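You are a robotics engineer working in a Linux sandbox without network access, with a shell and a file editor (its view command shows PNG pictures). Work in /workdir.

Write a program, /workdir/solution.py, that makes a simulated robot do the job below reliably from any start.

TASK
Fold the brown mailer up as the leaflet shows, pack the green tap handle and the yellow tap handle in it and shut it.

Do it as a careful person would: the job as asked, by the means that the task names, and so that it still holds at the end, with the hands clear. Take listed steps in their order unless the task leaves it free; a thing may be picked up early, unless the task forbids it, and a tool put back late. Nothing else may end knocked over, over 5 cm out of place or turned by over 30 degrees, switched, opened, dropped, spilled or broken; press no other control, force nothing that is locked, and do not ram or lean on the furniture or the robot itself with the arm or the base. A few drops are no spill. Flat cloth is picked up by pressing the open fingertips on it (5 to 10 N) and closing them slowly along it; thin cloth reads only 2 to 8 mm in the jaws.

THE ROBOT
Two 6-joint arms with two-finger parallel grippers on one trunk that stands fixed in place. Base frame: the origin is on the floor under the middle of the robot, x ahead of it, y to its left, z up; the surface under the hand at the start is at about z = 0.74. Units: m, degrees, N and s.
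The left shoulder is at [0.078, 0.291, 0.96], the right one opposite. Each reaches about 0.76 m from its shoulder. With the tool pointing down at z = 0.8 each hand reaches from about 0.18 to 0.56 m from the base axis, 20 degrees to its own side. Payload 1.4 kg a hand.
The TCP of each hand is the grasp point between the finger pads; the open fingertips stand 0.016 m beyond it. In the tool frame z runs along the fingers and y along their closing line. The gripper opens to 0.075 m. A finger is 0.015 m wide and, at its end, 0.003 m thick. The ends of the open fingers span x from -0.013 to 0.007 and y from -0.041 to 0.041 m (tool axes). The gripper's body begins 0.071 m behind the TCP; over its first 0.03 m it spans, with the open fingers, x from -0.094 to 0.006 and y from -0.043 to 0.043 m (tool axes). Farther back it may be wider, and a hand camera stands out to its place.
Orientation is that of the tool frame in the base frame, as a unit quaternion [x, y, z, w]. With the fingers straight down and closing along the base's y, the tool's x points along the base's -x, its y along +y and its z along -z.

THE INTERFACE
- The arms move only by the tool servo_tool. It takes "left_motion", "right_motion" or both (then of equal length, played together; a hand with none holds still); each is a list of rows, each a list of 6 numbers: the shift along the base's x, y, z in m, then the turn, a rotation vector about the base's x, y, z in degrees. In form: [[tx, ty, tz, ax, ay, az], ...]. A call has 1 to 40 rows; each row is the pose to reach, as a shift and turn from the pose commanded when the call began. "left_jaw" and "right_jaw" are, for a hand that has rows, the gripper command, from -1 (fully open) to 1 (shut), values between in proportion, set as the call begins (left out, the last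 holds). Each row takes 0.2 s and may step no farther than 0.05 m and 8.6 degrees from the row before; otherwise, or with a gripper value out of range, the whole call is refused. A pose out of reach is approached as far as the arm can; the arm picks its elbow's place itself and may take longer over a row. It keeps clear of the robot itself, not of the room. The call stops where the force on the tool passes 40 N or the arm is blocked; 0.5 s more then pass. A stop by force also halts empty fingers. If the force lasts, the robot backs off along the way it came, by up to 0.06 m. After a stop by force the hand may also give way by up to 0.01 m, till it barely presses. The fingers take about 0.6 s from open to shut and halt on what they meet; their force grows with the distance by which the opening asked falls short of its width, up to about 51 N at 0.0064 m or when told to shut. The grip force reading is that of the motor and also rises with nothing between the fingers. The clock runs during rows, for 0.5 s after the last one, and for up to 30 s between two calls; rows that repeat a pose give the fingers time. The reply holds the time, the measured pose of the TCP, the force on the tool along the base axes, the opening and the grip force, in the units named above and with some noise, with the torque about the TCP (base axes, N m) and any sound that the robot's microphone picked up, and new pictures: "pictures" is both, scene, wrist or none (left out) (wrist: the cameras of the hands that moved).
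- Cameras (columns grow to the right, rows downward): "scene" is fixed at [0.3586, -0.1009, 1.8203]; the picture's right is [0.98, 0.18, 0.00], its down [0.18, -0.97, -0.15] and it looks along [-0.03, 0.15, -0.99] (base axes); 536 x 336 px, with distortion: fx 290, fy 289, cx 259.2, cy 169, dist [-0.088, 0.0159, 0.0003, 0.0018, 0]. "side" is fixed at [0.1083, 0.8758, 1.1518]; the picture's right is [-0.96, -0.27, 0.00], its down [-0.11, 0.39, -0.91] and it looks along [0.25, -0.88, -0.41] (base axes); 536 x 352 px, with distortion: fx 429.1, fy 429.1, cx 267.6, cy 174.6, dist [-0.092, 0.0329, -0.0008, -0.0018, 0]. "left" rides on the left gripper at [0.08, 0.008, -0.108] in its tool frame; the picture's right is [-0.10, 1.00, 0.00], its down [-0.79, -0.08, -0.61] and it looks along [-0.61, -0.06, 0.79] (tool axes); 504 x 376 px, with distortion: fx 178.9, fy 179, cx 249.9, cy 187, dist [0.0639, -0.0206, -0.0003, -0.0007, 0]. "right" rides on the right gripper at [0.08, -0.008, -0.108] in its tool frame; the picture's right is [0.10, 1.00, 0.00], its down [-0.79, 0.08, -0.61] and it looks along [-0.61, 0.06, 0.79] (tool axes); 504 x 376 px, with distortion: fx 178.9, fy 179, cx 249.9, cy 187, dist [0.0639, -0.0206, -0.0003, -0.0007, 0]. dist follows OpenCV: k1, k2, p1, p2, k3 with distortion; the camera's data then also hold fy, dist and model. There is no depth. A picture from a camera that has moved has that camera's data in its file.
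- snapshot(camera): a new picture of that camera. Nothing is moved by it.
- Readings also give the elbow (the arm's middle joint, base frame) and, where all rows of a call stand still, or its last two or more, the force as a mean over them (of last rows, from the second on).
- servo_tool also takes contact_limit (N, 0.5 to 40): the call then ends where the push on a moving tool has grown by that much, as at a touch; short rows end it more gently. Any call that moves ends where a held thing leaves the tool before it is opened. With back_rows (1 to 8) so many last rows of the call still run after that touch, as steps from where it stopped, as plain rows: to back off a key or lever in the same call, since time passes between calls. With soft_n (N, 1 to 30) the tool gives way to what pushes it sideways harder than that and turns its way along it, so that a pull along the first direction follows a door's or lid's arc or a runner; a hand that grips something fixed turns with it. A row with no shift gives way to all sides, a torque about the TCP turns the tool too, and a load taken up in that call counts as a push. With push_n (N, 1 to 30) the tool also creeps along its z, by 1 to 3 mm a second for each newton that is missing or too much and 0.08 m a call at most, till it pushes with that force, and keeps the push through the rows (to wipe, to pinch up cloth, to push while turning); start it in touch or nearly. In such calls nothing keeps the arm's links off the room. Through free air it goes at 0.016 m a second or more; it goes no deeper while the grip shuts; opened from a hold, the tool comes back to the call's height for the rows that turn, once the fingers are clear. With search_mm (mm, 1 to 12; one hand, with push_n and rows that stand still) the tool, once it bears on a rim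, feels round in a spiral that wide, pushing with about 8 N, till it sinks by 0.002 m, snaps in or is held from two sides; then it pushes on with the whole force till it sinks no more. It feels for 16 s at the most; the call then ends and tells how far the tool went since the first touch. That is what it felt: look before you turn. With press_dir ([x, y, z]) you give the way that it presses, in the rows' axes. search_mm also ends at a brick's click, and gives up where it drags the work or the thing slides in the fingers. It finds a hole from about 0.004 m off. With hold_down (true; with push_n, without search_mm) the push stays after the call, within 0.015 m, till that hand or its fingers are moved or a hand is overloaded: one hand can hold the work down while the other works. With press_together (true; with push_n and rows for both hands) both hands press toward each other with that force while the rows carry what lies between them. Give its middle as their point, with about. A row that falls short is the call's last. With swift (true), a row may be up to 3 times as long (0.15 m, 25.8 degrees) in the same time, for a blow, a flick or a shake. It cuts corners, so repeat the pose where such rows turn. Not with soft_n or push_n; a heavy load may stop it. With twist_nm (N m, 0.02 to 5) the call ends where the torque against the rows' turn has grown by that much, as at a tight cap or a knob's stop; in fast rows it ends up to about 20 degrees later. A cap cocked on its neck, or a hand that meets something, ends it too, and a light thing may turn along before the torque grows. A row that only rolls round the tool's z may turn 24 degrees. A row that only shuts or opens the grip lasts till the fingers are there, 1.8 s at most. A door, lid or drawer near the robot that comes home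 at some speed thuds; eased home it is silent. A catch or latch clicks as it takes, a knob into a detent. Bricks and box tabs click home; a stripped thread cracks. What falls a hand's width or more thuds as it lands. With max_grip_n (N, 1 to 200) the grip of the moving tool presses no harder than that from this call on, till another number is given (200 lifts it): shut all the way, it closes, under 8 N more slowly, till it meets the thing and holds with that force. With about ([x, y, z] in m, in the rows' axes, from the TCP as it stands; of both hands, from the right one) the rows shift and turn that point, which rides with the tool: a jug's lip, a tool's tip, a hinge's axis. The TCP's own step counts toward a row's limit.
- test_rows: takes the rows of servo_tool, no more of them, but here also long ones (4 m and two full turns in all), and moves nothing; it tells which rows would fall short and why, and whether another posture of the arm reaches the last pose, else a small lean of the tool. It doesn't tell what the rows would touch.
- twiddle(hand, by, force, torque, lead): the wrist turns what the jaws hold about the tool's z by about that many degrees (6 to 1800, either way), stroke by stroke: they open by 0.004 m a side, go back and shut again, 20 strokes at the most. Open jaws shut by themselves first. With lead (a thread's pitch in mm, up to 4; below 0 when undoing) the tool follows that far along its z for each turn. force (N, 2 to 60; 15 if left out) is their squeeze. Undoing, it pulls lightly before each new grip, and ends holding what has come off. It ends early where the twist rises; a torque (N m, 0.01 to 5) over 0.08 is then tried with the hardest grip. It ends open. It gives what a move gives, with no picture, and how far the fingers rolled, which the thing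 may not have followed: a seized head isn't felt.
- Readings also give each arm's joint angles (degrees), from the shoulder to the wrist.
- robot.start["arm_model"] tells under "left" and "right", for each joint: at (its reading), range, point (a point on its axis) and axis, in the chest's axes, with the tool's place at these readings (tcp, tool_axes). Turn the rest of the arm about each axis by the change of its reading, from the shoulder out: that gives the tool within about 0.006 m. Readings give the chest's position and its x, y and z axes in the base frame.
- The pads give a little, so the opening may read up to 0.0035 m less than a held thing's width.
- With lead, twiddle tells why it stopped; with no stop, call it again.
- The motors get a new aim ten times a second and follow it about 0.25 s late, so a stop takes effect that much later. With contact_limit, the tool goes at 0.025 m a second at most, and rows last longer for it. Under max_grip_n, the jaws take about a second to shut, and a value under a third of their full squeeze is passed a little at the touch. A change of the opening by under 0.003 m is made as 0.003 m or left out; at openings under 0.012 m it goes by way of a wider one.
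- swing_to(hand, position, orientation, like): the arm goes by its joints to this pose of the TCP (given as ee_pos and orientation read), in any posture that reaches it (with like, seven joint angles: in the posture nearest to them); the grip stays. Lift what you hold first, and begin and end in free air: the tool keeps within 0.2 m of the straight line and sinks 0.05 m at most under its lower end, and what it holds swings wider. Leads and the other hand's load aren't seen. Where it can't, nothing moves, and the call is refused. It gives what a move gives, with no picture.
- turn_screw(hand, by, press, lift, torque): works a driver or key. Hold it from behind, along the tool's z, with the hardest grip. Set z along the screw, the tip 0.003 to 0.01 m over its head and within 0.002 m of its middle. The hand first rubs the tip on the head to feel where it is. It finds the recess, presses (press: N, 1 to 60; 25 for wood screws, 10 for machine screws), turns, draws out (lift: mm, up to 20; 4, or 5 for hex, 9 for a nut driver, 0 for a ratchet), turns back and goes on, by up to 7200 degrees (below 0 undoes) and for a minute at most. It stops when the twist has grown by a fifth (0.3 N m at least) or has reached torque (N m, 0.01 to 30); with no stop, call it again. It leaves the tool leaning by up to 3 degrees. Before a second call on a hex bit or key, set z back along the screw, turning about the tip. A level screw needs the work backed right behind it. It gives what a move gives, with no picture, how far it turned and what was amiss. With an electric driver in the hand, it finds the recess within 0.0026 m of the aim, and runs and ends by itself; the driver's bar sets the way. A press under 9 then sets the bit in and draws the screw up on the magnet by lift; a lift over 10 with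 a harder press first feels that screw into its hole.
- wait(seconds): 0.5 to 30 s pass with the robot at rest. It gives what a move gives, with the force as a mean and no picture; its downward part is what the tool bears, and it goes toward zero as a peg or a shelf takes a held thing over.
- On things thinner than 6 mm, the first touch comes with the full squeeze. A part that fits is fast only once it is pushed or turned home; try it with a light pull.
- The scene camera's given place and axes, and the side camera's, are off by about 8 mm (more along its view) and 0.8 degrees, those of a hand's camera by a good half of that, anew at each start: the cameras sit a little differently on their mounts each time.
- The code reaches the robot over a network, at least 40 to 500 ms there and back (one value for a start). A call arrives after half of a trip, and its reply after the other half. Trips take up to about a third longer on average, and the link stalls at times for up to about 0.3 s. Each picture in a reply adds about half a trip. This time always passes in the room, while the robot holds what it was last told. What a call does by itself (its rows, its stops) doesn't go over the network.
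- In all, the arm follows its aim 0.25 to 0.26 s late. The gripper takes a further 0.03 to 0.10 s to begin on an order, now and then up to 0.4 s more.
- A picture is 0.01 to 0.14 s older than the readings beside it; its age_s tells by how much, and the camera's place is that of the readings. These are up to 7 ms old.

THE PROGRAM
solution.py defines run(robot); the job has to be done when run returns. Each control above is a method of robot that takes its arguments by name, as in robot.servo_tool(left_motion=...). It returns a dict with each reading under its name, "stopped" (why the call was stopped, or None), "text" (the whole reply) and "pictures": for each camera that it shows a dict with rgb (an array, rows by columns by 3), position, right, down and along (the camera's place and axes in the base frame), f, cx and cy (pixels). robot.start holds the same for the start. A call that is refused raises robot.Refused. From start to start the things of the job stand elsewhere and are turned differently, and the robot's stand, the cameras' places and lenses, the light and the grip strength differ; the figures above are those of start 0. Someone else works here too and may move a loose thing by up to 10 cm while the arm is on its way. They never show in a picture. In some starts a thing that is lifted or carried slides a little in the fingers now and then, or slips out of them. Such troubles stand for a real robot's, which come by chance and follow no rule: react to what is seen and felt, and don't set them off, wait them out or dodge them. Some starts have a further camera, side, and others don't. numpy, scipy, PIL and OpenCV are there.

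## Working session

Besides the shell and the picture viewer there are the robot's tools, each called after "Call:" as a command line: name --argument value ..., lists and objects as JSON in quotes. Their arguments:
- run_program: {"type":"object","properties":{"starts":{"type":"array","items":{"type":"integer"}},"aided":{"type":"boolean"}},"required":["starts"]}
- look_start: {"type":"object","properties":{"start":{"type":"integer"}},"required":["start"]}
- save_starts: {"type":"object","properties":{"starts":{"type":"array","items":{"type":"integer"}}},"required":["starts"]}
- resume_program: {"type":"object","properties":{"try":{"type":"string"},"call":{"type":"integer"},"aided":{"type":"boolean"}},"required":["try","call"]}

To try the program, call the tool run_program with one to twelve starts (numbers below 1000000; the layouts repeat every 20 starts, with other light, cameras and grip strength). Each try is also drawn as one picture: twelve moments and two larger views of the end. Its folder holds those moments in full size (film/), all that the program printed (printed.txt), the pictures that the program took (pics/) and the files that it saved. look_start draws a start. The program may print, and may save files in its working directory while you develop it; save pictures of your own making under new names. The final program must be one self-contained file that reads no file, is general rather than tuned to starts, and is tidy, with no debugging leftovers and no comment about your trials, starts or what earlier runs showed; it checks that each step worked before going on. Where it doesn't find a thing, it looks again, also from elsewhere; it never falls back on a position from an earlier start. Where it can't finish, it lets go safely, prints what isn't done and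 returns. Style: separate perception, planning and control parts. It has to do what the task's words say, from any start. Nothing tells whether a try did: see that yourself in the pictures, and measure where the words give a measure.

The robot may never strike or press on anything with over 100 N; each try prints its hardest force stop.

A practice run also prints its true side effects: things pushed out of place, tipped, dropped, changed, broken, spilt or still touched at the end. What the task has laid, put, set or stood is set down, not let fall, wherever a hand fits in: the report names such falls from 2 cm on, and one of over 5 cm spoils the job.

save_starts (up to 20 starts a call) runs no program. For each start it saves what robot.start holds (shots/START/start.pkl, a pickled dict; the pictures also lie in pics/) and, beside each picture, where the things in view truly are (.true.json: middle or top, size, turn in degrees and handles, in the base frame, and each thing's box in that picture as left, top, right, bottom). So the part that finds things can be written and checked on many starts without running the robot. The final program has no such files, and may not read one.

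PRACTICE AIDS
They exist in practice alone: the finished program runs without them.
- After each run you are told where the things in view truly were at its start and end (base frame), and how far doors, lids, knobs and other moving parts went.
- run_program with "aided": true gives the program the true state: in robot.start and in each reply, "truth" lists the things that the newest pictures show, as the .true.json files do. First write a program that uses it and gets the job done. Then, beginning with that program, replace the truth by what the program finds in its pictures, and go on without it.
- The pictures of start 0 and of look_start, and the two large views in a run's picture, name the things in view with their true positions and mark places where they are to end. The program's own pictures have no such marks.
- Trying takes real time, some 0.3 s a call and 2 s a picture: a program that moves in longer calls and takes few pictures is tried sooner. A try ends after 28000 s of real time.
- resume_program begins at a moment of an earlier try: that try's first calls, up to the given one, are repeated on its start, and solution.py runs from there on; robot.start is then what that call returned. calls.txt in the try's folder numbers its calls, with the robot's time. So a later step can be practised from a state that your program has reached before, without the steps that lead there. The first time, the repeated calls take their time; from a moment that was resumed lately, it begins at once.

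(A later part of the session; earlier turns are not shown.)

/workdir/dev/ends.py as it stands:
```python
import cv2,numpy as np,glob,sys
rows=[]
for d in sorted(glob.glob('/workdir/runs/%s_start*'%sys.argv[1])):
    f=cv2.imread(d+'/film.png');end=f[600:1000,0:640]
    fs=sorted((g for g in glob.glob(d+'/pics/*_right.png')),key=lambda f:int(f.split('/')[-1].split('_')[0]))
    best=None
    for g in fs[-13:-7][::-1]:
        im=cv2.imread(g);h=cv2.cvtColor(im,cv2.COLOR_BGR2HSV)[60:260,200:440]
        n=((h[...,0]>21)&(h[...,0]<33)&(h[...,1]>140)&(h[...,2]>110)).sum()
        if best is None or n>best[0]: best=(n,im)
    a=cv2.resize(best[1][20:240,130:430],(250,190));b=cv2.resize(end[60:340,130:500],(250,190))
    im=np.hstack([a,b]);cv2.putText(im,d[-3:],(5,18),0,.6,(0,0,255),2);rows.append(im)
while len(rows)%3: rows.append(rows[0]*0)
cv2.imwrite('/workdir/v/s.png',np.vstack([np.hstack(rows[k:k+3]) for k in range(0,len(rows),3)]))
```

Call:
run_program --starts '[712,713,714,715,716,717,718,719,726,730,735,750]' --aided false

```text
start 712: the program ran to its end; ended at 1942 s after 983 calls; force stops 0; side effects: none; picture: runs/125_start712/film.png
truly, at the start (base frame, m): brown mailer middle [0.321, 0.099, 0.741], turned -74.0 degrees; green tap handle middle [0.396, 0.378, 0.749], turned -58.0 degrees; brown mailer inside top [0.325, 0.1, 0.743], turned -74.0 degrees; yellow tap handle middle [0.466, -0.211, 0.749], turned 132.0 degrees; brown mailer left back ear middle [0.364, 0.239, 0.741], turned to 0.0 degrees (shut 90.0, open 0.0); brown mailer left lid wing middle [0.445, 0.254, 0.741], turned to 0.0 degrees (shut 90.0, open 0.0); brown mailer left outer wall middle [0.284, 0.228, 0.741], turned to -0.0 degrees (shut 90.0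, open 0.0); brown mailer left wall top middle [0.274, 0.26, 0.741], turned to -0.0 degrees (shut 90.0, open 0.0); brown mailer left inner wall middle [0.265, 0.292, 0.741], turned to -0.0 degrees (shut 90.0, open 0.0); brown mailer back wall middle [0.4, 0.122, 0.741], turned to -0.0 degrees (shut 90.0, open 0.0); brown mailer lid middle [0.477, 0.144, 0.741], turned to -0.0 degrees (shut 90.0, open 0.0); brown mailer left front ear middle [0.21, 0.194, 0.741], turned to -0.0 degrees (shut 90.0, open 0.0); brown mailer tuck flap middle [0.551, 0.166, 0.741], turned to -0.0 degrees (shut 90.0, open 0.0); brown mailer front wall middle [0.243, 0.076, 0.741], turned to 0.0 degrees (shut 90.0, open 0.0); brown mailer right lid wing middle [0.509, 0.035, 0.741], turned to 0.0 degrees (shut 90.0, open 0.0); brown mailer right back ear middle [0.433, 0.004, 0.741], turned to 0.0 degrees (shut 90.0, open 0.0)
truly, at the end (base frame, m): brown mailer middle [0.362, -0.005, 0.741], turned -90.0 degrees; green tap handle middle [0.389, -0.001, 0.752], turned -87.0 degrees; brown mailer inside top [0.366, -0.005, 0.743], turned -90.0 degrees; yellow tap handle middle [0.342, -0.005, 0.752], turned -89.0 degrees
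truly, parts that move: brown mailer left back ear turns from 90 (shut) to 0 (open) degrees: 0 at the start, -32 to 162.8 on the way, 89.5 at the end; brown mailer left lid wing turns from 90 (shut) to 0 (open) degrees: 0 at the start, -1.1 to 172 on the way, 95.7 at the end; brown mailer left outer wall turns from 90 (shut) to 0 (open) degrees: -0 at the start, -0 to 90.4 on the way, 89.5 at the end; brown mailer left wall top turns from 90 (shut) to 0 (open) degrees: -0 at the start, -0.1 to 99.5 on the way, 90 at the end; brown mailer left inner wall turns from 90 (shut) to 0 (open) degrees: -0 at the start, -0.6 to 110.9 on the way, 89.3 at the end; brown mailer back wall turns from 90 (shut) to 0 (open) degrees: -0 at the start, -0.1 to 147.7 on the way, 91.2 at the end; brown mailer lid turns from 90 (shut) to 0 (open) degrees: -0 at the start, -76.7 to 91.4 on the way, 91.4 at the end; brown mailer left front ear turns from 90 (shut) to 0 (open) degrees: -0 at the start, -9.7 to 169.5 on the way, 89.4 at the end
Try 1 to crease the front and back walls: the crease of the right wing stands at 7 degrees.
Try 1 to raise the back wall: a move ended early: stopped in row 7 (left hand): the arm was blocked (forearm on something outside); the commanded pose is now the measured one.
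The mailer is folded, packed and shut.

start 713: the program ran to its end; ended at 2057 s after 998 calls; force stops 0; side effects: none; picture: runs/125_start713/film.png
truly, at the start (base frame, m): brown mailer middle [0.284, -0.03, 0.741], turned -73.0 degrees; green tap handle middle [0.496, 0.196, 0.749], turned 1.0 degrees; brown mailer inside top [0.288, -0.029, 0.743], turned -73.0 degrees; yellow tap handle middle [0.412, -0.34, 0.749], turned 77.0 degrees; brown mailer right inner wall middle [0.344, -0.222, 0.741], turned to -0.0 degrees (shut 90.0, open 0.0); brown mailer left inner wall middle [0.224, 0.161, 0.741], turned to -0.0 degrees (shut 90.0, open 0.0); brown mailer left lid wing middle [0.405, 0.128, 0.741], turned to 0.0 degrees (shut 90.0, open 0.0); brown mailer left wall top middle [0.234, 0.13, 0.741], turned to -0.0 degrees (shut 90.0, open 0.0); brown mailer right wall top middle [0.334, -0.19, 0.741], turned to -0.0 degrees (shut 90.0, open 0.0); brown mailer left back ear middle [0.324, 0.111, 0.741], turned to 0.0 degrees (shut 90.0, open 0.0); brown mailer right front ear middle [0.244, -0.171, 0.741], turned to -0.0 degrees (shut 90.0, open 0.0)
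truly, at the end (base frame, m): brown mailer middle [0.361, -0.007, 0.741], turned -92.0 degrees; green tap handle middle [0.388, -0.008, 0.752], turned -96.0 degrees; brown mailer inside top [0.365, -0.007, 0.743], turned -92.0 degrees; yellow tap handle middle [0.338, -0.009, 0.752], turned 88.0 degrees
truly, parts that move: brown mailer right inner wall turns from 90 (shut) to 0 (open) degrees: -0 at the start, -1.4 to 110.8 on the way, 88.1 at the end; brown mailer left inner wall turns from 90 (shut) to 0 (open) degrees: -0 at the start, -0.5 to 112 on the way, 89 at the end; brown mailer left lid wing turns from 90 (shut) to 0 (open) degrees: 0 at the start, 0 to 172 on the way, 95.8 at the end; brown mailer left wall top turns from 90 (shut) to 0 (open) degrees: -0 at the start, -0.1 to 99.8 on the way, 90.3 at the end; brown mailer right wall top turns from 90 (shut) to 0 (open) degrees: -0 at the start, -0.1 to 99.6 on the way, 91.3 at the end; brown mailer left back ear turns from 90 (shut) to 0 (open) degrees: 0 at the start, -25.9 to 169.4 on the way, 89.5 at the end; brown mailer right front ear turns from 90 (shut) to 0 (open) degrees: -0 at the start, -18 to 170.3 on the way, 89.4 at the end; brown mailer right outer wall turns from 90 (shut) to 0 (open) degrees: -0 at the start, -0 to 90.4 on the way, 89.5 at the end
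Try 1 to raise the front wall: the crease of the front stands at 56 degrees.
The mailer is folded, packed and shut.

start 714: the program ran to its end; ended at 1506 s after 877 calls; force stops 0; side effects: none; picture: runs/125_start714/film.png
truly, at the start (base frame, m): brown mailer middle [0.44, -0.005, 0.741], turned -91.0 degrees; green tap handle middle [0.519, 0.356, 0.749], turned -148.0 degrees; brown mailer inside top [0.444, -0.005, 0.743], turned -91.0 degrees; yellow tap handle middle [0.611, -0.375, 0.749], turned 21.0 degrees; brown mailer right front ear middle [0.357, -0.126, 0.741], turned to -0.0 degrees (shut 90.0, open 0.0); brown mailer right inner wall middle [0.436, -0.206, 0.741], turned to -0.0 degrees (shut 90.0, open 0.0); brown mailer right wall top middle [0.437, -0.173, 0.741], turned to -0.0 degrees (shut 90.0, open 0.0); brown mailer right outer wall middle [0.437, -0.139, 0.741], turned to -0.0 degrees (shut 90.0, open 0.0); brown mailer right back ear middle [0.518, -0.129, 0.741], turned to 0.0 degrees (shut 90.0, open 0.0); brown mailer front wall middle [0.358, -0.003, 0.741], turned to 0.0 degrees (shut 90.0, open 0.0); brown mailer back wall middle [0.522, -0.006, 0.741], turned to -0.0 degrees (shut 90.0, open 0.0); brown mailer right lid wing middle [0.6, -0.122, 0.741], turned to 0.0 degrees (shut 90.0, open 0.0); brown mailer left front ear middle [0.361, 0.119, 0.741], turned to -0.0 degrees (shut 90.0, open 0.0); brown mailer lid middle [0.602, -0.008, 0.741], turned to -0.0 degrees (shut 90.0, open 0.0); brown mailer left outer wall middle [0.442, 0.129, 0.741], turned to -0.0 degrees (shut 90.0, open 0.0); brown mailer left inner wall middle [0.443, 0.196, 0.741], turned to -0.0 degrees (shut 90.0, open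 0.0)
truly, at the end (base frame, m): brown mailer middle [0.371, 0.006, 0.741], turned -88.0 degrees; green tap handle middle [0.399, 0.006, 0.752], turned 92.0 degrees; brown mailer inside top [0.375, 0.006, 0.743], turned -88.0 degrees; yellow tap handle middle [0.35, 0.01, 0.752], turned 91.0 degrees
truly, parts that move: brown mailer right front ear turns from 90 (shut) to 0 (open) degrees: -0 at the start, -3.5 to 170.5 on the way, 89.4 at the end; brown mailer right inner wall turns from 90 (shut) to 0 (open) degrees: -0 at the start, -0.8 to 113.7 on the way, 88 at the end; brown mailer right wall top turns from 90 (shut) to 0 (open) degrees: -0 at the start, -0.1 to 99.3 on the way, 91.4 at the end; brown mailer right outer wall turns from 90 (shut) to 0 (open) degrees: -0 at the start, -0 to 90.4 on the way, 89.5 at the end; brown mailer right back ear turns from 90 (shut) to 0 (open) degrees: 0 at the start, -32.5 to 169 on the way, 89.5 at the end; brown mailer front wall turns from 90 (shut) to 0 (open) degrees: 0 at the start, 0 to 136.5 on the way, 89.2 at the end; brown mailer back wall turns from 90 (shut) to 0 (open) degrees: -0 at the start, -0.1 to 148.1 on the way, 91.2 at the end; brown mailer right lid wing turns from 90 (shut) to 0 (open) degrees: 0 at the start, 0 to 172 on the way, 93.6 at the end
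The mailer is folded, packed and shut.

start 715: the program ran to its end; ended at 1567 s after 911 calls; force stops 0; side effects: none; picture: runs/125_start715/film.png
truly, at the start (base frame, m): brown mailer middle [0.286, 0.115, 0.741], turned -98.0 degrees; green tap handle middle [0.249, 0.39, 0.749], turned 35.0 degrees; brown mailer inside top [0.29, 0.115, 0.743], turned -98.0 degrees; yellow tap handle middle [0.413, -0.214, 0.749], turned 37.0 degrees; brown mailer left wall top middle [0.311, 0.281, 0.741], turned to -0.0 degrees (shut 90.0, open 0.0); brown mailer left inner wall middle [0.316, 0.314, 0.741], turned to -0.0 degrees (shut 90.0, open 0.0); brown mailer left outer wall middle [0.306, 0.248, 0.741], turned to -0.0 degrees (shut 90.0, open 0.0); brown mailer left front ear middle [0.224, 0.248, 0.741], turned to -0.0 degrees (shut 90.0, open 0.0); brown mailer left back ear middle [0.384, 0.225, 0.741], turned to 0.0 degrees (shut 90.0, open 0.0); brown mailer front wall middle [0.205, 0.127, 0.741], turned to 0.0 degrees (shut 90.0, open 0.0); brown mailer left lid wing middle [0.463, 0.204, 0.741], turned to 0.0 degrees (shut 90.0, open 0.0); brown mailer back wall middle [0.367, 0.103, 0.741], turned to -0.0 degrees (shut 90.0, open 0.0); brown mailer lid middle [0.447, 0.091, 0.741], turned to -0.0 degrees (shut 90.0, open 0.0); brown mailer right front ear middle [0.188, 0.006, 0.741], turned to -0.0 degrees (shut 90.0, open 0.0); brown mailer right outer wall middle [0.266, -0.017, 0.741], turned to -0.0 degrees (shut 90.0, open 0.0); brown mailer right inner wall middle [0.256, -0.083, 0.741], turned to -0.0 degrees (shut 90.0, open 0.0)
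truly, at the end (base frame, m): brown mailer middle [0.369, -0.003, 0.741], turned -89.0 degrees; green tap handle middle [0.396, -0.002, 0.752], turned -90.0 degrees; brown mailer inside top [0.373, -0.003, 0.743], turned -89.0 degrees; yellow tap handle middle [0.347, -0.002, 0.752], turned 90.0 degrees
truly, parts that move: brown mailer left wall top turns from 90 (shut) to 0 (open) degrees: -0 at the start, -0 to 99.7 on the way, 90.9 at the end; brown mailer left inner wall turns from 90 (shut) to 0 (open) degrees: -0 at the start, -1.4 to 110.8 on the way, 88.4 at the end; brown mailer left outer wall turns from 90 (shut) to 0 (open) degrees: -0 at the start, -0 to 90.4 on the way, 89.5 at the end; brown mailer left front ear turns from 90 (shut) to 0 (open) degrees: -0 at the start, -6.3 to 170.4 on the way, 89.4 at the end; brown mailer left back ear turns from 90 (shut) to 0 (open) degrees: 0 at the start, -30.4 to 166.8 on the way, 89.5 at the end; brown mailer front wall turns from 90 (shut) to 0 (open) degrees: 0 at the start, 0 to 138 on the way, 89.2 at the end; brown mailer left lid wing turns from 90 (shut) to 0 (open) degrees: 0 at the start, 0 to 172 on the way, 94.3 at the end; brown mailer back wall turns from 90 (shut) to 0 (open) degrees: -0 at the start, -0 to 147.7 on the way, 91.2 at the end
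The mailer is folded, packed and shut.

start 716: the program ran to its end; ended at 1963 s after 1034 calls; force stops 0; side effects: none; picture: runs/125_start716/film.png
truly, at the start (base frame, m): brown mailer middle [0.263, -0.123, 0.741], turned -111.0 degrees; green tap handle middle [0.317, 0.249, 0.749], turned 105.0 degrees; brown mailer inside top [0.267, -0.124, 0.743], turned -111.0 degrees; yellow tap handle middle [0.434, -0.56, 0.749], turned 90.0 degrees; brown mailer right inner wall middle [0.191, -0.31, 0.741], turned to -0.0 degrees (shut 90.0, open 0.0); brown mailer left inner wall middle [0.335, 0.064, 0.741], turned to -0.0 degrees (shut 90.0, open 0.0); brown mailer right wall top middle [0.202, -0.279, 0.741], turned to -0.0 degrees (shut 90.0, open 0.0); brown mailer left wall top middle [0.323, 0.034, 0.741], turned to -0.0 degrees (shut 90.0, open 0.0); brown mailer right back ear middle [0.294, -0.266, 0.741], turned to 0.0 degrees (shut 90.0, open 0.0); brown mailer right lid wing middle [0.373, -0.288, 0.741], turned to 0.0 degrees (shut 90.0, open 0.0); brown mailer left front ear middle [0.232, 0.02, 0.741], turned to -0.0 degrees (shut 90.0, open 0.0); brown mailer right outer wall middle [0.215, -0.248, 0.741], turned to -0.0 degrees (shut 90.0, open 0.0); brown mailer left outer wall middle [0.311, 0.002, 0.741], turned to -0.0 degrees (shut 90.0, open 0.0)
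truly, at the end (base frame, m): brown mailer middle [0.367, -0.002, 0.741], turned -89.0 degrees; green tap handle middle [0.394, -0.002, 0.752], turned -86.0 degrees; brown mailer inside top [0.371, -0.001, 0.743], turned -89.0 degrees; yellow tap handle middle [0.345, -0.002, 0.752], turned -89.0 degrees
truly, parts that move: brown mailer right inner wall turns from 90 (shut) to 0 (open) degrees: -0 at the start, -0.1 to 111.1 on the way, 88.7 at the end; brown mailer left inner wall turns from 90 (shut) to 0 (open) degrees: -0 at the start, -0.6 to 112.2 on the way, 89.9 at the end; brown mailer right wall top turns from 90 (shut) to 0 (open) degrees: -0 at the start, -0.1 to 99.7 on the way, 90.7 at the end; brown mailer left wall top turns from 90 (shut) to 0 (open) degrees: -0 at the start, -0 to 100 on the way, 89.4 at the end; brown mailer right back ear turns from 90 (shut) to 0 (open) degrees: 0 at the start, -27.9 to 165.5 on the way, 89.5 at the end; brown mailer right lid wing turns from 90 (shut) to 0 (open) degrees: 0 at the start, 0 to 172 on the way, 94.7 at the end; brown mailer left front ear turns from 90 (shut) to 0 (open) degrees: -0 at the start, -7.1 to 171.5 on the way, 89.4 at the end; brown mailer right outer wall turns from 90 (shut) to 0 (open) degrees: -0 at the start, -0 to 90.4 on the way, 89.5 at the end
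Try 1 to square the blank up: the mailer does not follow the fingertips.
The mailer is folded, packed and shut.

start 717: the program ran to its end; ended at 1554 s after 874 calls; force stops 0; side effects: none; picture: runs/125_start717/film.png
truly, at the start (base frame, m): brown mailer middle [0.306, -0.048, 0.741], turned -103.0 degrees; green tap handle middle [0.482, 0.299, 0.749], turned -139.0 degrees; brown mailer inside top [0.31, -0.049, 0.743], turned -103.0 degrees; yellow tap handle middle [0.392, -0.34, 0.749], turned 125.0 degrees; brown mailer right back ear middle [0.357, -0.185, 0.741], turned to 0.0 degrees (shut 90.0, open 0.0); brown mailer left outer wall middle [0.336, 0.083, 0.741], turned to -0.0 degrees (shut 90.0, open 0.0); brown mailer left wall top middle [0.343, 0.116, 0.741], turned to -0.0 degrees (shut 90.0, open 0.0); brown mailer left inner wall middle [0.351, 0.148, 0.741], turned to -0.0 degrees (shut 90.0, open 0.0); brown mailer left front ear middle [0.255, 0.09, 0.741], turned to -0.0 degrees (shut 90.0, open 0.0); brown mailer right outer wall middle [0.276, -0.178, 0.741], turned to -0.0 degrees (shut 90.0, open 0.0); brown mailer right wall top middle [0.268, -0.211, 0.741], turned to -0.0 degrees (shut 90.0, open 0.0); brown mailer right lid wing middle [0.439, -0.195, 0.741], turned to 0.0 degrees (shut 90.0, open 0.0); brown mailer left back ear middle [0.412, 0.054, 0.741], turned to 0.0 degrees (shut 90.0, open 0.0); brown mailer right inner wall middle [0.261, -0.243, 0.741], turned to -0.0 degrees (shut 90.0, open 0.0); brown mailer back wall middle [0.386, -0.066, 0.741], turned to -0.0 degrees (shut 90.0, open 0.0); brown mailer right front ear middle [0.2, -0.149, 0.741], turned to -0.0 degrees (shut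 90.0, open 0.0)
truly, at the end (base frame, m): brown mailer middle [0.374, 0.003, 0.741], turned -89.0 degrees; green tap handle middle [0.401, 0.003, 0.752], turned 94.0 degrees; brown mailer inside top [0.378, 0.003, 0.743], turned -89.0 degrees; yellow tap handle middle [0.352, 0.003, 0.752], turned -88.0 degrees
truly, parts that move: brown mailer right back ear turns from 90 (shut) to 0 (open) degrees: 0 at the start, -24.3 to 163.5 on the way, 89.5 at the end; brown mailer left outer wall turns from 90 (shut) to 0 (open) degrees: -0 at the start, -0 to 90.4 on the way, 89.5 at the end; brown mailer left wall top turns from 90 (shut) to 0 (open) degrees: -0 at the start, -0 to 99.4 on the way, 90.8 at the end; brown mailer left inner wall turns from 90 (shut) to 0 (open) degrees: -0 at the start, -0 to 110.7 on the way, 88.5 at the end; brown mailer left front ear turns from 90 (shut) to 0 (open) degrees: -0 at the start, -8.3 to 169 on the way, 89.4 at the end; brown mailer right outer wall turns from 90 (shut) to 0 (open) degrees: -0 at the start, -0 to 90.4 on the way, 89.6 at the end; brown mailer right wall top turns from 90 (shut) to 0 (open) degrees: -0 at the start, -0.1 to 99.4 on the way, 93.2 at the end; brown mailer right lid wing turns from 90 (shut) to 0 (open) degrees: 0 at the start, 0 to 172 on the way, 94.5 at the end
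The mailer is folded, packed and shut.

start 718: the program ran to its end; ended at 1736 s after 1009 calls; force stops 0; side effects: none; picture: runs/125_start718/film.png
truly, at the start (base frame, m): brown mailer middle [0.268, 0.075, 0.741], turned -101.0 degrees; green tap handle middle [0.434, 0.404, 0.749], turned -70.0 degrees; brown mailer inside top [0.272, 0.075, 0.743], turned -101.0 degrees; yellow tap handle middle [0.51, -0.147, 0.749], turned -11.0 degrees; brown mailer left inner wall middle [0.307, 0.272, 0.741], turned to -0.0 degrees (shut 90.0, open 0.0); brown mailer left wall top middle [0.301, 0.24, 0.741], turned to -0.0 degrees (shut 90.0, open 0.0); brown mailer left outer wall middle [0.294, 0.207, 0.741], turned to -0.0 degrees (shut 90.0, open 0.0); brown mailer left back ear middle [0.371, 0.18, 0.741], turned to 0.0 degrees (shut 90.0, open 0.0); brown mailer left front ear middle [0.213, 0.211, 0.741], turned to -0.0 degrees (shut 90.0, open 0.0); brown mailer left lid wing middle [0.45, 0.156, 0.741], turned to 0.0 degrees (shut 90.0, open 0.0); brown mailer back wall middle [0.349, 0.06, 0.741], turned to -0.0 degrees (shut 90.0, open 0.0); brown mailer front wall middle [0.188, 0.091, 0.741], turned to 0.0 degrees (shut 90.0, open 0.0); brown mailer lid middle [0.428, 0.044, 0.741], turned to -0.0 degrees (shut 90.0, open 0.0); brown mailer tuck flap middle [0.503, 0.029, 0.741], turned to -0.0 degrees (shut 90.0, open 0.0); brown mailer right inner wall middle [0.23, -0.122, 0.741], turned to -0.0 degrees (shut 90.0, open 0.0); leaflet middle [0.695, 0.156, 0.873], turned -81.0 degrees
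truly, at the end (base frame, m): brown mailer middle [0.358, -0.002, 0.741], turned -90.0 degrees; green tap handle middle [0.381, -0.001, 0.752], turned -94.0 degrees; brown mailer inside top [0.362, -0.002, 0.743], turned -90.0 degrees; yellow tap handle middle [0.334, 0.0, 0.752], turned 89.0 degrees
truly, parts that move: brown mailer left inner wall turns from 90 (shut) to 0 (open) degrees: -0 at the start, -0.6 to 110.8 on the way, 89.6 at the end; brown mailer left wall top turns from 90 (shut) to 0 (open) degrees: -0 at the start, -0.1 to 99.8 on the way, 89.7 at the end; brown mailer left outer wall turns from 90 (shut) to 0 (open) degrees: -0 at the start, -0 to 90.4 on the way, 89.5 at the end; brown mailer left back ear turns from 90 (shut) to 0 (open) degrees: 0 at the start, -32.1 to 166.5 on the way, 89.5 at the end; brown mailer left front ear turns from 90 (shut) to 0 (open) degrees: -0 at the start, -8.6 to 172 on the way, 89.4 at the end; brown mailer left lid wing turns from 90 (shut) to 0 (open) degrees: 0 at the start, 0 to 172 on the way, 95.2 at the end; brown mailer back wall turns from 90 (shut) to 0 (open) degrees: -0 at the start, -0 to 148.1 on the way, 91.2 at the end; brown mailer front wall turns from 90 (shut) to 0 (open) degrees: 0 at the start, 0 to 139.1 on the way, 89.2 at the end
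The mailer is folded, packed and shut.

start 719: the program ran to its end; ended at 1892 s after 930 calls; force stops 0; side effects: none; picture: runs/125_start719/film.png
truly, at the start (base frame, m): brown mailer middle [0.262, -0.103, 0.741], turned -102.0 degrees; green tap handle middle [0.48, 0.138, 0.749], turned 78.0 degrees; brown mailer inside top [0.266, -0.104, 0.743], turned -102.0 degrees; yellow tap handle middle [0.46, -0.391, 0.749], turned 98.0 degrees; brown mailer right inner wall middle [0.221, -0.3, 0.741], turned to -0.0 degrees (shut 90.0, open 0.0); brown mailer right wall top middle [0.228, -0.268, 0.741], turned to -0.0 degrees (shut 90.0, open 0.0); brown mailer left inner wall middle [0.302, 0.093, 0.741], turned to -0.0 degrees (shut 90.0, open 0.0); brown mailer right outer wall middle [0.235, -0.235, 0.741], turned to -0.0 degrees (shut 90.0, open 0.0); brown mailer right back ear middle [0.316, -0.24, 0.741], turned to 0.0 degrees (shut 90.0, open 0.0); brown mailer right lid wing middle [0.398, -0.248, 0.741], turned to 0.0 degrees (shut 90.0, open 0.0); brown mailer left wall top middle [0.296, 0.061, 0.741], turned to -0.0 degrees (shut 90.0, open 0.0); brown mailer right front ear middle [0.158, -0.207, 0.741], turned to -0.0 degrees (shut 90.0, open 0.0)
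truly, at the end (base frame, m): brown mailer middle [0.36, 0.003, 0.741], turned -90.0 degrees; green tap handle middle [0.386, 0.002, 0.752], turned -94.0 degrees; brown mailer inside top [0.364, 0.003, 0.743], turned -90.0 degrees; yellow tap handle middle [0.337, 0.002, 0.752], turned 89.0 degrees
truly, parts that move: brown mailer right inner wall turns from 90 (shut) to 0 (open) degrees: -0 at the start, -0.1 to 110.6 on the way, 86.2 at the end; brown mailer right wall top turns from 90 (shut) to 0 (open) degrees: -0 at the start, -0.1 to 100.1 on the way, 93.1 at the end; brown mailer left inner wall turns from 90 (shut) to 0 (open) degrees: -0 at the start, -0.6 to 111.9 on the way, 89.9 at the end; brown mailer right outer wall turns from 90 (shut) to 0 (open) degrees: -0 at the start, -0 to 90.4 on the way, 89.6 at the end; brown mailer right back ear turns from 90 (shut) to 0 (open) degrees: 0 at the start, -27.9 to 163 on the way, 89.5 at the end; brown mailer right lid wing turns from 90 (shut) to 0 (open) degrees: 0 at the start, 0 to 172 on the way, 96.1 at the end; brown mailer left wall top turns from 90 (shut) to 0 (open) degrees: -0 at the start, -0.1 to 100.1 on the way, 89.5 at the end; brown mailer right front ear turns from 90 (shut) to 0 (open) degrees: -0 at the start, -14.5 to 168 on the way, 89.4 at the end
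The mailer is folded, packed and shut.

start 726: the program ran to its end; ended at 1637 s after 964 calls; force stops 0; side effects: none; picture: runs/125_start726/film.png
truly, at the start (base frame, m): brown mailer middle [0.267, -0.107, 0.741], turned -93.0 degrees; green tap handle middle [0.508, 0.257, 0.749], turned 135.0 degrees; brown mailer inside top [0.271, -0.107, 0.743], turned -93.0 degrees; yellow tap handle middle [0.408, -0.404, 0.749], turned -19.0 degrees; brown mailer right back ear middle [0.341, -0.234, 0.741], turned to 0.0 degrees (shut 90.0, open 0.0); brown mailer right lid wing middle [0.423, -0.23, 0.741], turned to 0.0 degrees (shut 90.0, open 0.0); brown mailer right wall top middle [0.258, -0.275, 0.741], turned to -0.0 degrees (shut 90.0, open 0.0); brown mailer right outer wall middle [0.26, -0.241, 0.741], turned to -0.0 degrees (shut 90.0, open 0.0); brown mailer right inner wall middle [0.256, -0.307, 0.741], turned to -0.0 degrees (shut 90.0, open 0.0); brown mailer back wall middle [0.35, -0.112, 0.741], turned to -0.0 degrees (shut 90.0, open 0.0); brown mailer right front ear middle [0.18, -0.225, 0.741], turned to -0.0 degrees (shut 90.0, open 0.0); brown mailer lid middle [0.43, -0.116, 0.741], turned to -0.0 degrees (shut 90.0, open 0.0); brown mailer tuck flap middle [0.506, -0.12, 0.741], turned to -0.0 degrees (shut 90.0, open 0.0); brown mailer front wall middle [0.186, -0.102, 0.741], turned to 0.0 degrees (shut 90.0, open 0.0); brown mailer left back ear middle [0.355, 0.011, 0.741], turned to 0.0 degrees (shut 90.0, open 0.0); brown mailer left lid wing middle [0.436, -0.002, 0.741], turned to 0.0 degrees (shut 90.0, open 0.0)
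truly, at the end (base frame, m): brown mailer middle [0.361, -0.01, 0.741], turned -92.0 degrees; green tap handle middle [0.388, -0.012, 0.752], turned 88.0 degrees; brown mailer inside top [0.365, -0.011, 0.743], turned -92.0 degrees; yellow tap handle middle [0.339, -0.012, 0.752], turned 87.0 degrees
truly, parts that move: brown mailer right back ear turns from 90 (shut) to 0 (open) degrees: 0 at the start, -26.7 to 164.5 on the way, 89.5 at the end; brown mailer right lid wing turns from 90 (shut) to 0 (open) degrees: 0 at the start, 0 to 172 on the way, 93.1 at the end; brown mailer right wall top turns from 90 (shut) to 0 (open) degrees: -0 at the start, -0.1 to 99.7 on the way, 90.9 at the end; brown mailer right outer wall turns from 90 (shut) to 0 (open) degrees: -0 at the start, -0 to 90.4 on the way, 89.5 at the end; brown mailer right inner wall turns from 90 (shut) to 0 (open) degrees: -0 at the start, -0.7 to 110.3 on the way, 88.4 at the end; brown mailer back wall turns from 90 (shut) to 0 (open) degrees: -0 at the start, -0 to 146.2 on the way, 91.2 at the end; brown mailer right front ear turns from 90 (shut) to 0 (open) degrees: -0 at the start, -8.2 to 166.4 on the way, 89.4 at the end; brown mailer lid turns from 90 (shut) to 0 (open) degrees: -0 at the start, -70.6 to 91.4 on the way, 91.4 at the end
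The mailer is folded, packed and shut.

start 730: the program ran to its end; ended at 2167 s after 1221 calls; force stops 1, the hardest at 40 N; side effects: none; picture: runs/125_start730/film.png
truly, at the start (base frame, m): brown mailer middle [0.512, -0.14, 0.741], turned 118.0 degrees; green tap handle middle [0.699, 0.298, 0.749], turned -130.0 degrees; brown mailer inside top [0.508, -0.142, 0.743], turned 118.0 degrees; yellow tap handle middle [0.397, -0.43, 0.749], turned -70.0 degrees; brown mailer right inner wall middle [0.419, 0.038, 0.741], turned to -0.0 degrees (shut 90.0, open 0.0); brown mailer right back ear middle [0.384, -0.069, 0.741], turned to 0.0 degrees (shut 90.0, open 0.0); brown mailer right wall top middle [0.434, 0.009, 0.741], turned to -0.0 degrees (shut 90.0, open 0.0); brown mailer right lid wing middle [0.315, -0.114, 0.741], turned to 0.0 degrees (shut 90.0, open 0.0); brown mailer tuck flap middle [0.3, -0.251, 0.741], turned to -0.0 degrees (shut 90.0, open 0.0); brown mailer right outer wall middle [0.45, -0.021, 0.741], turned to -0.0 degrees (shut 90.0, open 0.0); brown mailer lid middle [0.368, -0.215, 0.741], turned to -0.0 degrees (shut 90.0, open 0.0); brown mailer left lid wing middle [0.421, -0.316, 0.741], turned to 0.0 degrees (shut 90.0, open 0.0); brown mailer back wall middle [0.439, -0.178, 0.741], turned to -0.0 degrees (shut 90.0, open 0.0); brown mailer right front ear middle [0.527, 0.006, 0.741], turned to -0.0 degrees (shut 90.0, open 0.0); brown mailer left back ear middle [0.497, -0.286, 0.741], turned to 0.0 degrees (shut 90.0, open 0.0); brown mailer left outer wall middle [0.574, -0.259, 0.741], turned to -0.0 degrees (shut 90.0, open 0.0)
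truly, at the end (base frame, m): brown mailer middle [0.365, -0.009, 0.741], turned -89.0 degrees; green tap handle middle [0.393, -0.005, 0.752], turned 95.0 degrees; brown mailer inside top [0.369, -0.009, 0.743], turned -89.0 degrees; yellow tap handle middle [0.345, -0.01, 0.752], turned -88.0 degrees
truly, parts that move: brown mailer right inner wall turns from 90 (shut) to 0 (open) degrees: -0 at the start, -0.1 to 110.5 on the way, 88.5 at the end; brown mailer right back ear turns from 90 (shut) to 0 (open) degrees: 0 at the start, -36.9 to 164.7 on the way, 89.5 at the end; brown mailer right wall top turns from 90 (shut) to 0 (open) degrees: -0 at the start, -0.1 to 100 on the way, 90.9 at the end; brown mailer right lid wing turns from 90 (shut) to 0 (open) degrees: 0 at the start, 0 to 172 on the way, 94.4 at the end; brown mailer tuck flap turns from 90 (shut) to 0 (open) degrees: -0 at the start, -5.4 to 111.8 on the way, 88.2 at the end; brown mailer right outer wall turns from 90 (shut) to 0 (open) degrees: -0 at the start, -0 to 90.4 on the way, 89.5 at the end; brown mailer lid turns from 90 (shut) to 0 (open) degrees: -0 at the start, -76.8 to 91.4 on the way, 91.4 at the end; brown mailer left lid wing turns from 90 (shut) to 0 (open) degrees: 0 at the start, 0 to 172 on the way, 94.7 at the end
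Try 1 to square the blank up: a move ended early: stopped in row 5 (left hand): the force on the tool passed its limit at 40 N (the readings are from after the stop); the commanded pose is now the measured one.
The mailer is folded, packed and shut.

start 735: the program ran to its end; ended at 1827 s after 953 calls; force stops 0; side effects: none; picture: runs/125_start735/film.png
truly, at the start (base frame, m): brown mailer middle [0.286, 0.115, 0.741], turned -98.0 degrees; green tap handle middle [0.249, 0.39, 0.749], turned 36.0 degrees; brown mailer inside top [0.29, 0.115, 0.743], turned -98.0 degrees; yellow tap handle middle [0.413, -0.214, 0.749], turned 37.0 degrees; brown mailer right wall top middle [0.261, -0.051, 0.741], turned to -0.0 degrees (shut 90.0, open 0.0); brown mailer right outer wall middle [0.266, -0.017, 0.741], turned to -0.0 degrees (shut 90.0, open 0.0); brown mailer right inner wall middle [0.256, -0.083, 0.741], turned to -0.0 degrees (shut 90.0, open 0.0); brown mailer right back ear middle [0.348, -0.018, 0.741], turned to 0.0 degrees (shut 90.0, open 0.0); brown mailer left inner wall middle [0.315, 0.314, 0.741], turned to -0.0 degrees (shut 90.0, open 0.0); brown mailer right front ear middle [0.188, 0.006, 0.741], turned to -0.0 degrees (shut 90.0, open 0.0); brown mailer left wall top middle [0.311, 0.281, 0.741], turned to -0.0 degrees (shut 90.0, open 0.0); brown mailer left outer wall middle [0.306, 0.248, 0.741], turned to -0.0 degrees (shut 90.0, open 0.0); brown mailer right lid wing middle [0.43, -0.021, 0.741], turned to 0.0 degrees (shut 90.0, open 0.0); brown mailer left back ear middle [0.384, 0.225, 0.741], turned to 0.0 degrees (shut 90.0, open 0.0); brown mailer back wall middle [0.367, 0.103, 0.741], turned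 to -0.0 degrees (shut 90.0, open 0.0); brown mailer front wall middle [0.205, 0.127, 0.741], turned to 0.0 degrees (shut 90.0, open 0.0)
truly, at the end (base frame, m): brown mailer middle [0.37, -0.003, 0.741], turned -87.0 degrees; green tap handle middle [0.398, -0.001, 0.752], turned -89.0 degrees; brown mailer inside top [0.374, -0.003, 0.743], turned -87.0 degrees; yellow tap handle middle [0.349, -0.004, 0.752], turned 92.0 degrees
truly, parts that move: brown mailer right wall top turns from 90 (shut) to 0 (open) degrees: -0 at the start, -0.1 to 98.4 on the way, 90.9 at the end; brown mailer right outer wall turns from 90 (shut) to 0 (open) degrees: -0 at the start, -0 to 90.4 on the way, 89.5 at the end; brown mailer right inner wall turns from 90 (shut) to 0 (open) degrees: -0 at the start, -0.1 to 110.1 on the way, 88.5 at the end; brown mailer right back ear turns from 90 (shut) to 0 (open) degrees: 0 at the start, -27.9 to 165.3 on the way, 89.5 at the end; brown mailer left inner wall turns from 90 (shut) to 0 (open) degrees: -0 at the start, -0.7 to 111.2 on the way, 89.1 at the end; brown mailer right front ear turns from 90 (shut) to 0 (open) degrees: -0 at the start, -6.1 to 167.1 on the way, 89.4 at the end; brown mailer left wall top turns from 90 (shut) to 0 (open) degrees: -0 at the start, -0.1 to 99.4 on the way, 90.2 at the end; brown mailer left outer wall turns from 90 (shut) to 0 (open) degrees: -0 at the start, -0 to 90.4 on the way, 89.5 at the end
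The mailer is folded, packed and shut.

start 750: the program ran to its end; ended at 2449 s after 1227 calls; force stops 1, the hardest at 40 N; side effects: none; picture: runs/125_start750/film.png
truly, at the start (base frame, m): brown mailer middle [0.512, -0.14, 0.741], turned 118.0 degrees; green tap handle middle [0.699, 0.298, 0.749], turned -130.0 degrees; brown mailer inside top [0.508, -0.142, 0.743], turned 118.0 degrees; yellow tap handle middle [0.397, -0.43, 0.749], turned -70.0 degrees; brown mailer tuck flap middle [0.3, -0.251, 0.741], turned to -0.0 degrees (shut 90.0, open 0.0); brown mailer lid middle [0.368, -0.215, 0.741], turned to -0.0 degrees (shut 90.0, open 0.0); brown mailer right lid wing middle [0.315, -0.114, 0.741], turned to 0.0 degrees (shut 90.0, open 0.0); brown mailer left lid wing middle [0.421, -0.316, 0.741], turned to 0.0 degrees (shut 90.0, open 0.0); brown mailer back wall middle [0.439, -0.178, 0.741], turned to -0.0 degrees (shut 90.0, open 0.0); brown mailer right inner wall middle [0.419, 0.038, 0.741], turned to -0.0 degrees (shut 90.0, open 0.0); brown mailer right back ear middle [0.384, -0.069, 0.741], turned to 0.0 degrees (shut 90.0, open 0.0); brown mailer right wall top middle [0.434, 0.009, 0.741], turned to -0.0 degrees (shut 90.0, open 0.0); brown mailer right outer wall middle [0.45, -0.021, 0.741], turned to -0.0 degrees (shut 90.0, open 0.0); brown mailer left back ear middle [0.497, -0.286, 0.741], turned to 0.0 degrees (shut 90.0, open 0.0); brown mailer right front ear middle [0.527, 0.006, 0.741], turned to -0.0 degrees (shut 90.0, open 0.0); brown mailer left outer wall middle [0.574, -0.259, 0.741], turned to -0.0 degrees (shut 90.0, open 0.0)
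truly, at the end (base frame, m): brown mailer middle [0.366, -0.007, 0.741], turned -87.0 degrees; green tap handle middle [0.393, -0.007, 0.752], turned 94.0 degrees; brown mailer inside top [0.37, -0.007, 0.743], turned -87.0 degrees; yellow tap handle middle [0.343, -0.012, 0.752], turned 92.0 degrees
truly, parts that move: brown mailer tuck flap turns from 90 (shut) to 0 (open) degrees: -0 at the start, -5.1 to 116.9 on the way, 88.1 at the end; brown mailer lid turns from 90 (shut) to 0 (open) degrees: -0 at the start, -71.9 to 91.4 on the way, 91.4 at the end; brown mailer right lid wing turns from 90 (shut) to 0 (open) degrees: 0 at the start, 0 to 172 on the way, 96.6 at the end; brown mailer left lid wing turns from 90 (shut) to 0 (open) degrees: 0 at the start, 0 to 172 on the way, 95.5 at the end; brown mailer back wall turns from 90 (shut) to 0 (open) degrees: -0 at the start, -0 to 146.5 on the way, 91.2 at the end; brown mailer right inner wall turns from 90 (shut) to 0 (open) degrees: -0 at the start, -0.1 to 110.7 on the way, 87.7 at the end; brown mailer right back ear turns from 90 (shut) to 0 (open) degrees: 0 at the start, -27.9 to 163 on the way, 89.5 at the end; brown mailer right wall top turns from 90 (shut) to 0 (open) degrees: -0 at the start, -0.1 to 99.9 on the way, 91.7 at the end
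Try 1 to square the blank up: a move ended early: stopped in row 3 (left hand): the force on the tool passed its limit at 40 N (the readings are from after the stop); the commanded pose is now the measured one.
Try 1 to pack the handles: the yellow handle has slipped out of the fingers.
The mailer is folded, packed and shut.
```

```bash
cd /workdir && cat src/[1-5]*.py | cmp - solution.py && cmp solution.py dev/pure_124.py && echo same && wc -l solution.py && python3 -m py_compile solution.py && echo ok && python3 dev/ends.py 124 && cp v/s.png v/e124.png && python3 dev/ends.py 125 && cp v/s.png v/e125.png; ls runs | tail -30
```

```text
same
2618 solution.py
ok
120_start626
120_start627
120_start630
120_start638
122_start512
123_start512
124_start700
124_start701
124_start702
124_start703
124_start704
124_start705
124_start706
124_start707
124_start708
124_start709
124_start710
124_start711
125_start712
125_start713
125_start714
125_start715
125_start716
125_start717
125_start718
125_start719
125_start726
125_start730
125_start735
125_start750
```

View /workdir/v/e124.png

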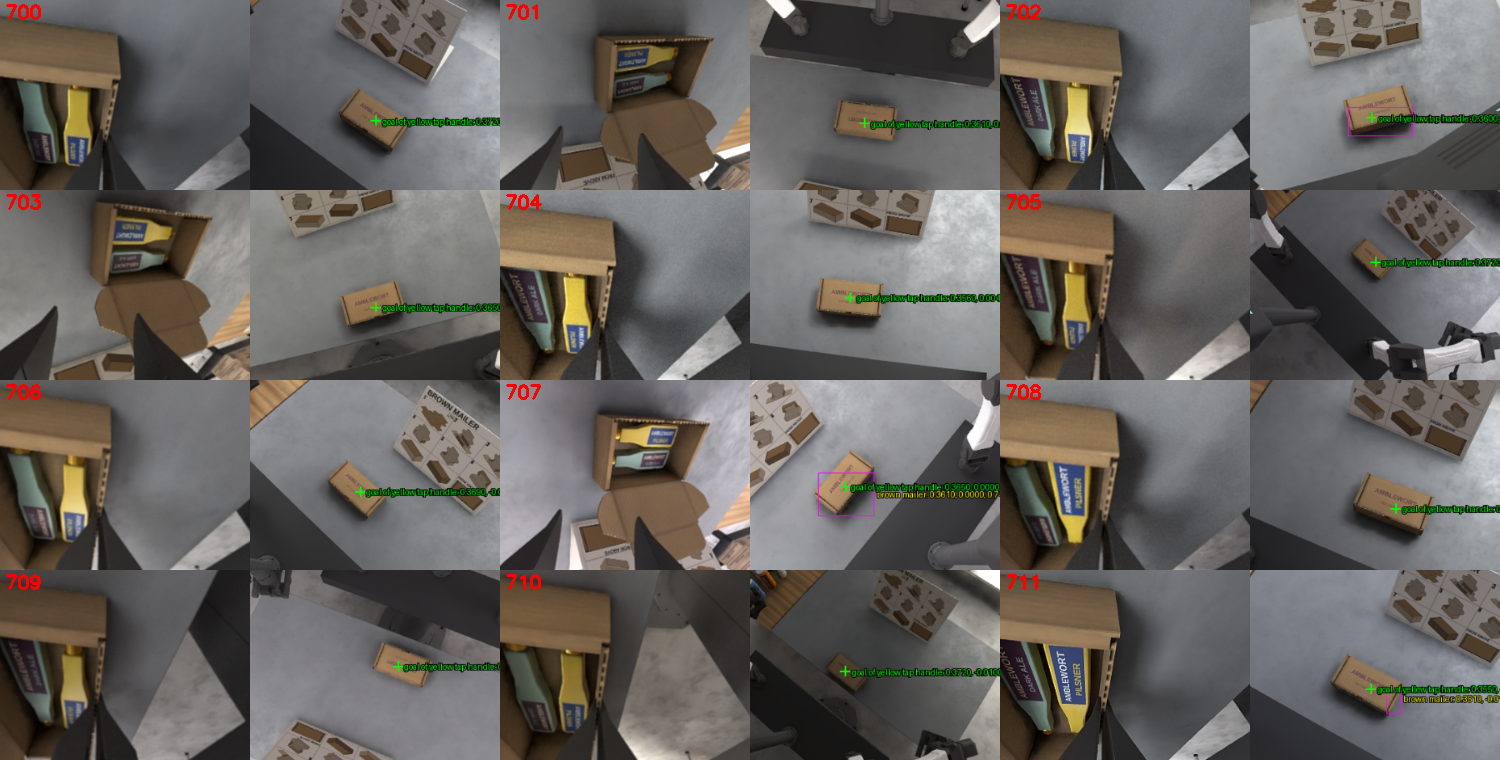

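View /workdir/v/e125.png

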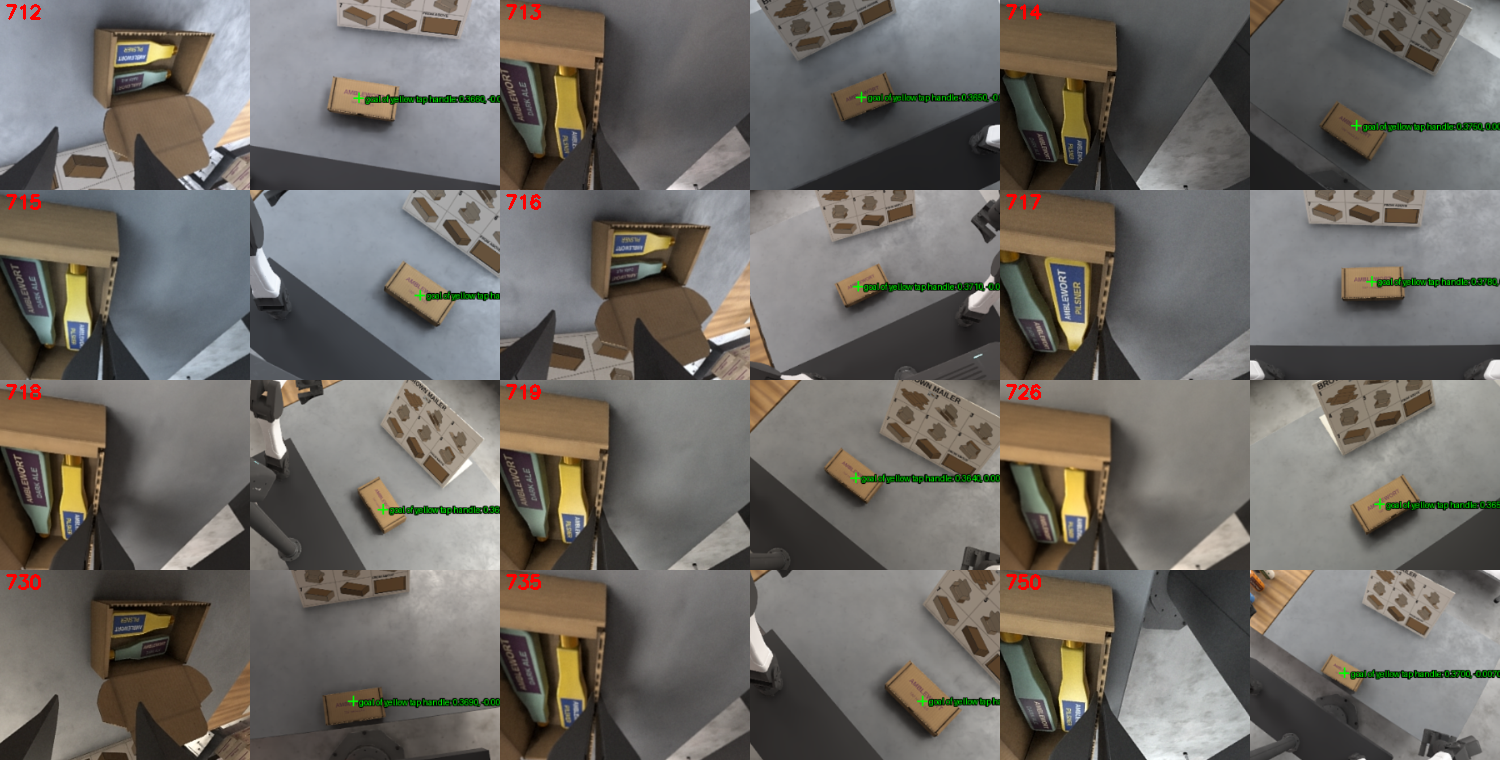

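```bash
cd /workdir && for r in 125_start730 125_start750 125_start712; do echo == $r; ls runs/$r; cat runs/$r/printed.txt; grep -n -i "stop" runs/$r/calls.txt | head; done
```

```text
== 125_start730
calls.txt
film
film.png
pics
printed.txt
solution.py
Try 1 to square the blank up: a move ended early: stopped in row 5 (left hand): the force on the tool passed its limit at 40 N (the readings are from after the stop); the commanded pose is now the measured one.
The mailer is folded, packed and shut.
== 125_start750
calls.txt
film
film.png
pics
printed.txt
solution.py
Try 1 to square the blank up: a move ended early: stopped in row 3 (left hand): the force on the tool passed its limit at 40 N (the readings are from after the stop); the commanded pose is now the measured one.
Try 1 to pack the handles: the yellow handle has slipped out of the fingers.
The mailer is folded, packed and shut.
== 125_start712
calls.txt
film
film.png
pics
printed.txt
solution.py
Try 1 to crease the front and back walls: the crease of the right wing stands at 7 degrees.
Try 1 to raise the back wall: a move ended early: stopped in row 7 (left hand): the arm was blocked (forearm on something outside); the commanded pose is now the measured one.
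The mailer is folded, packed and shut.
```

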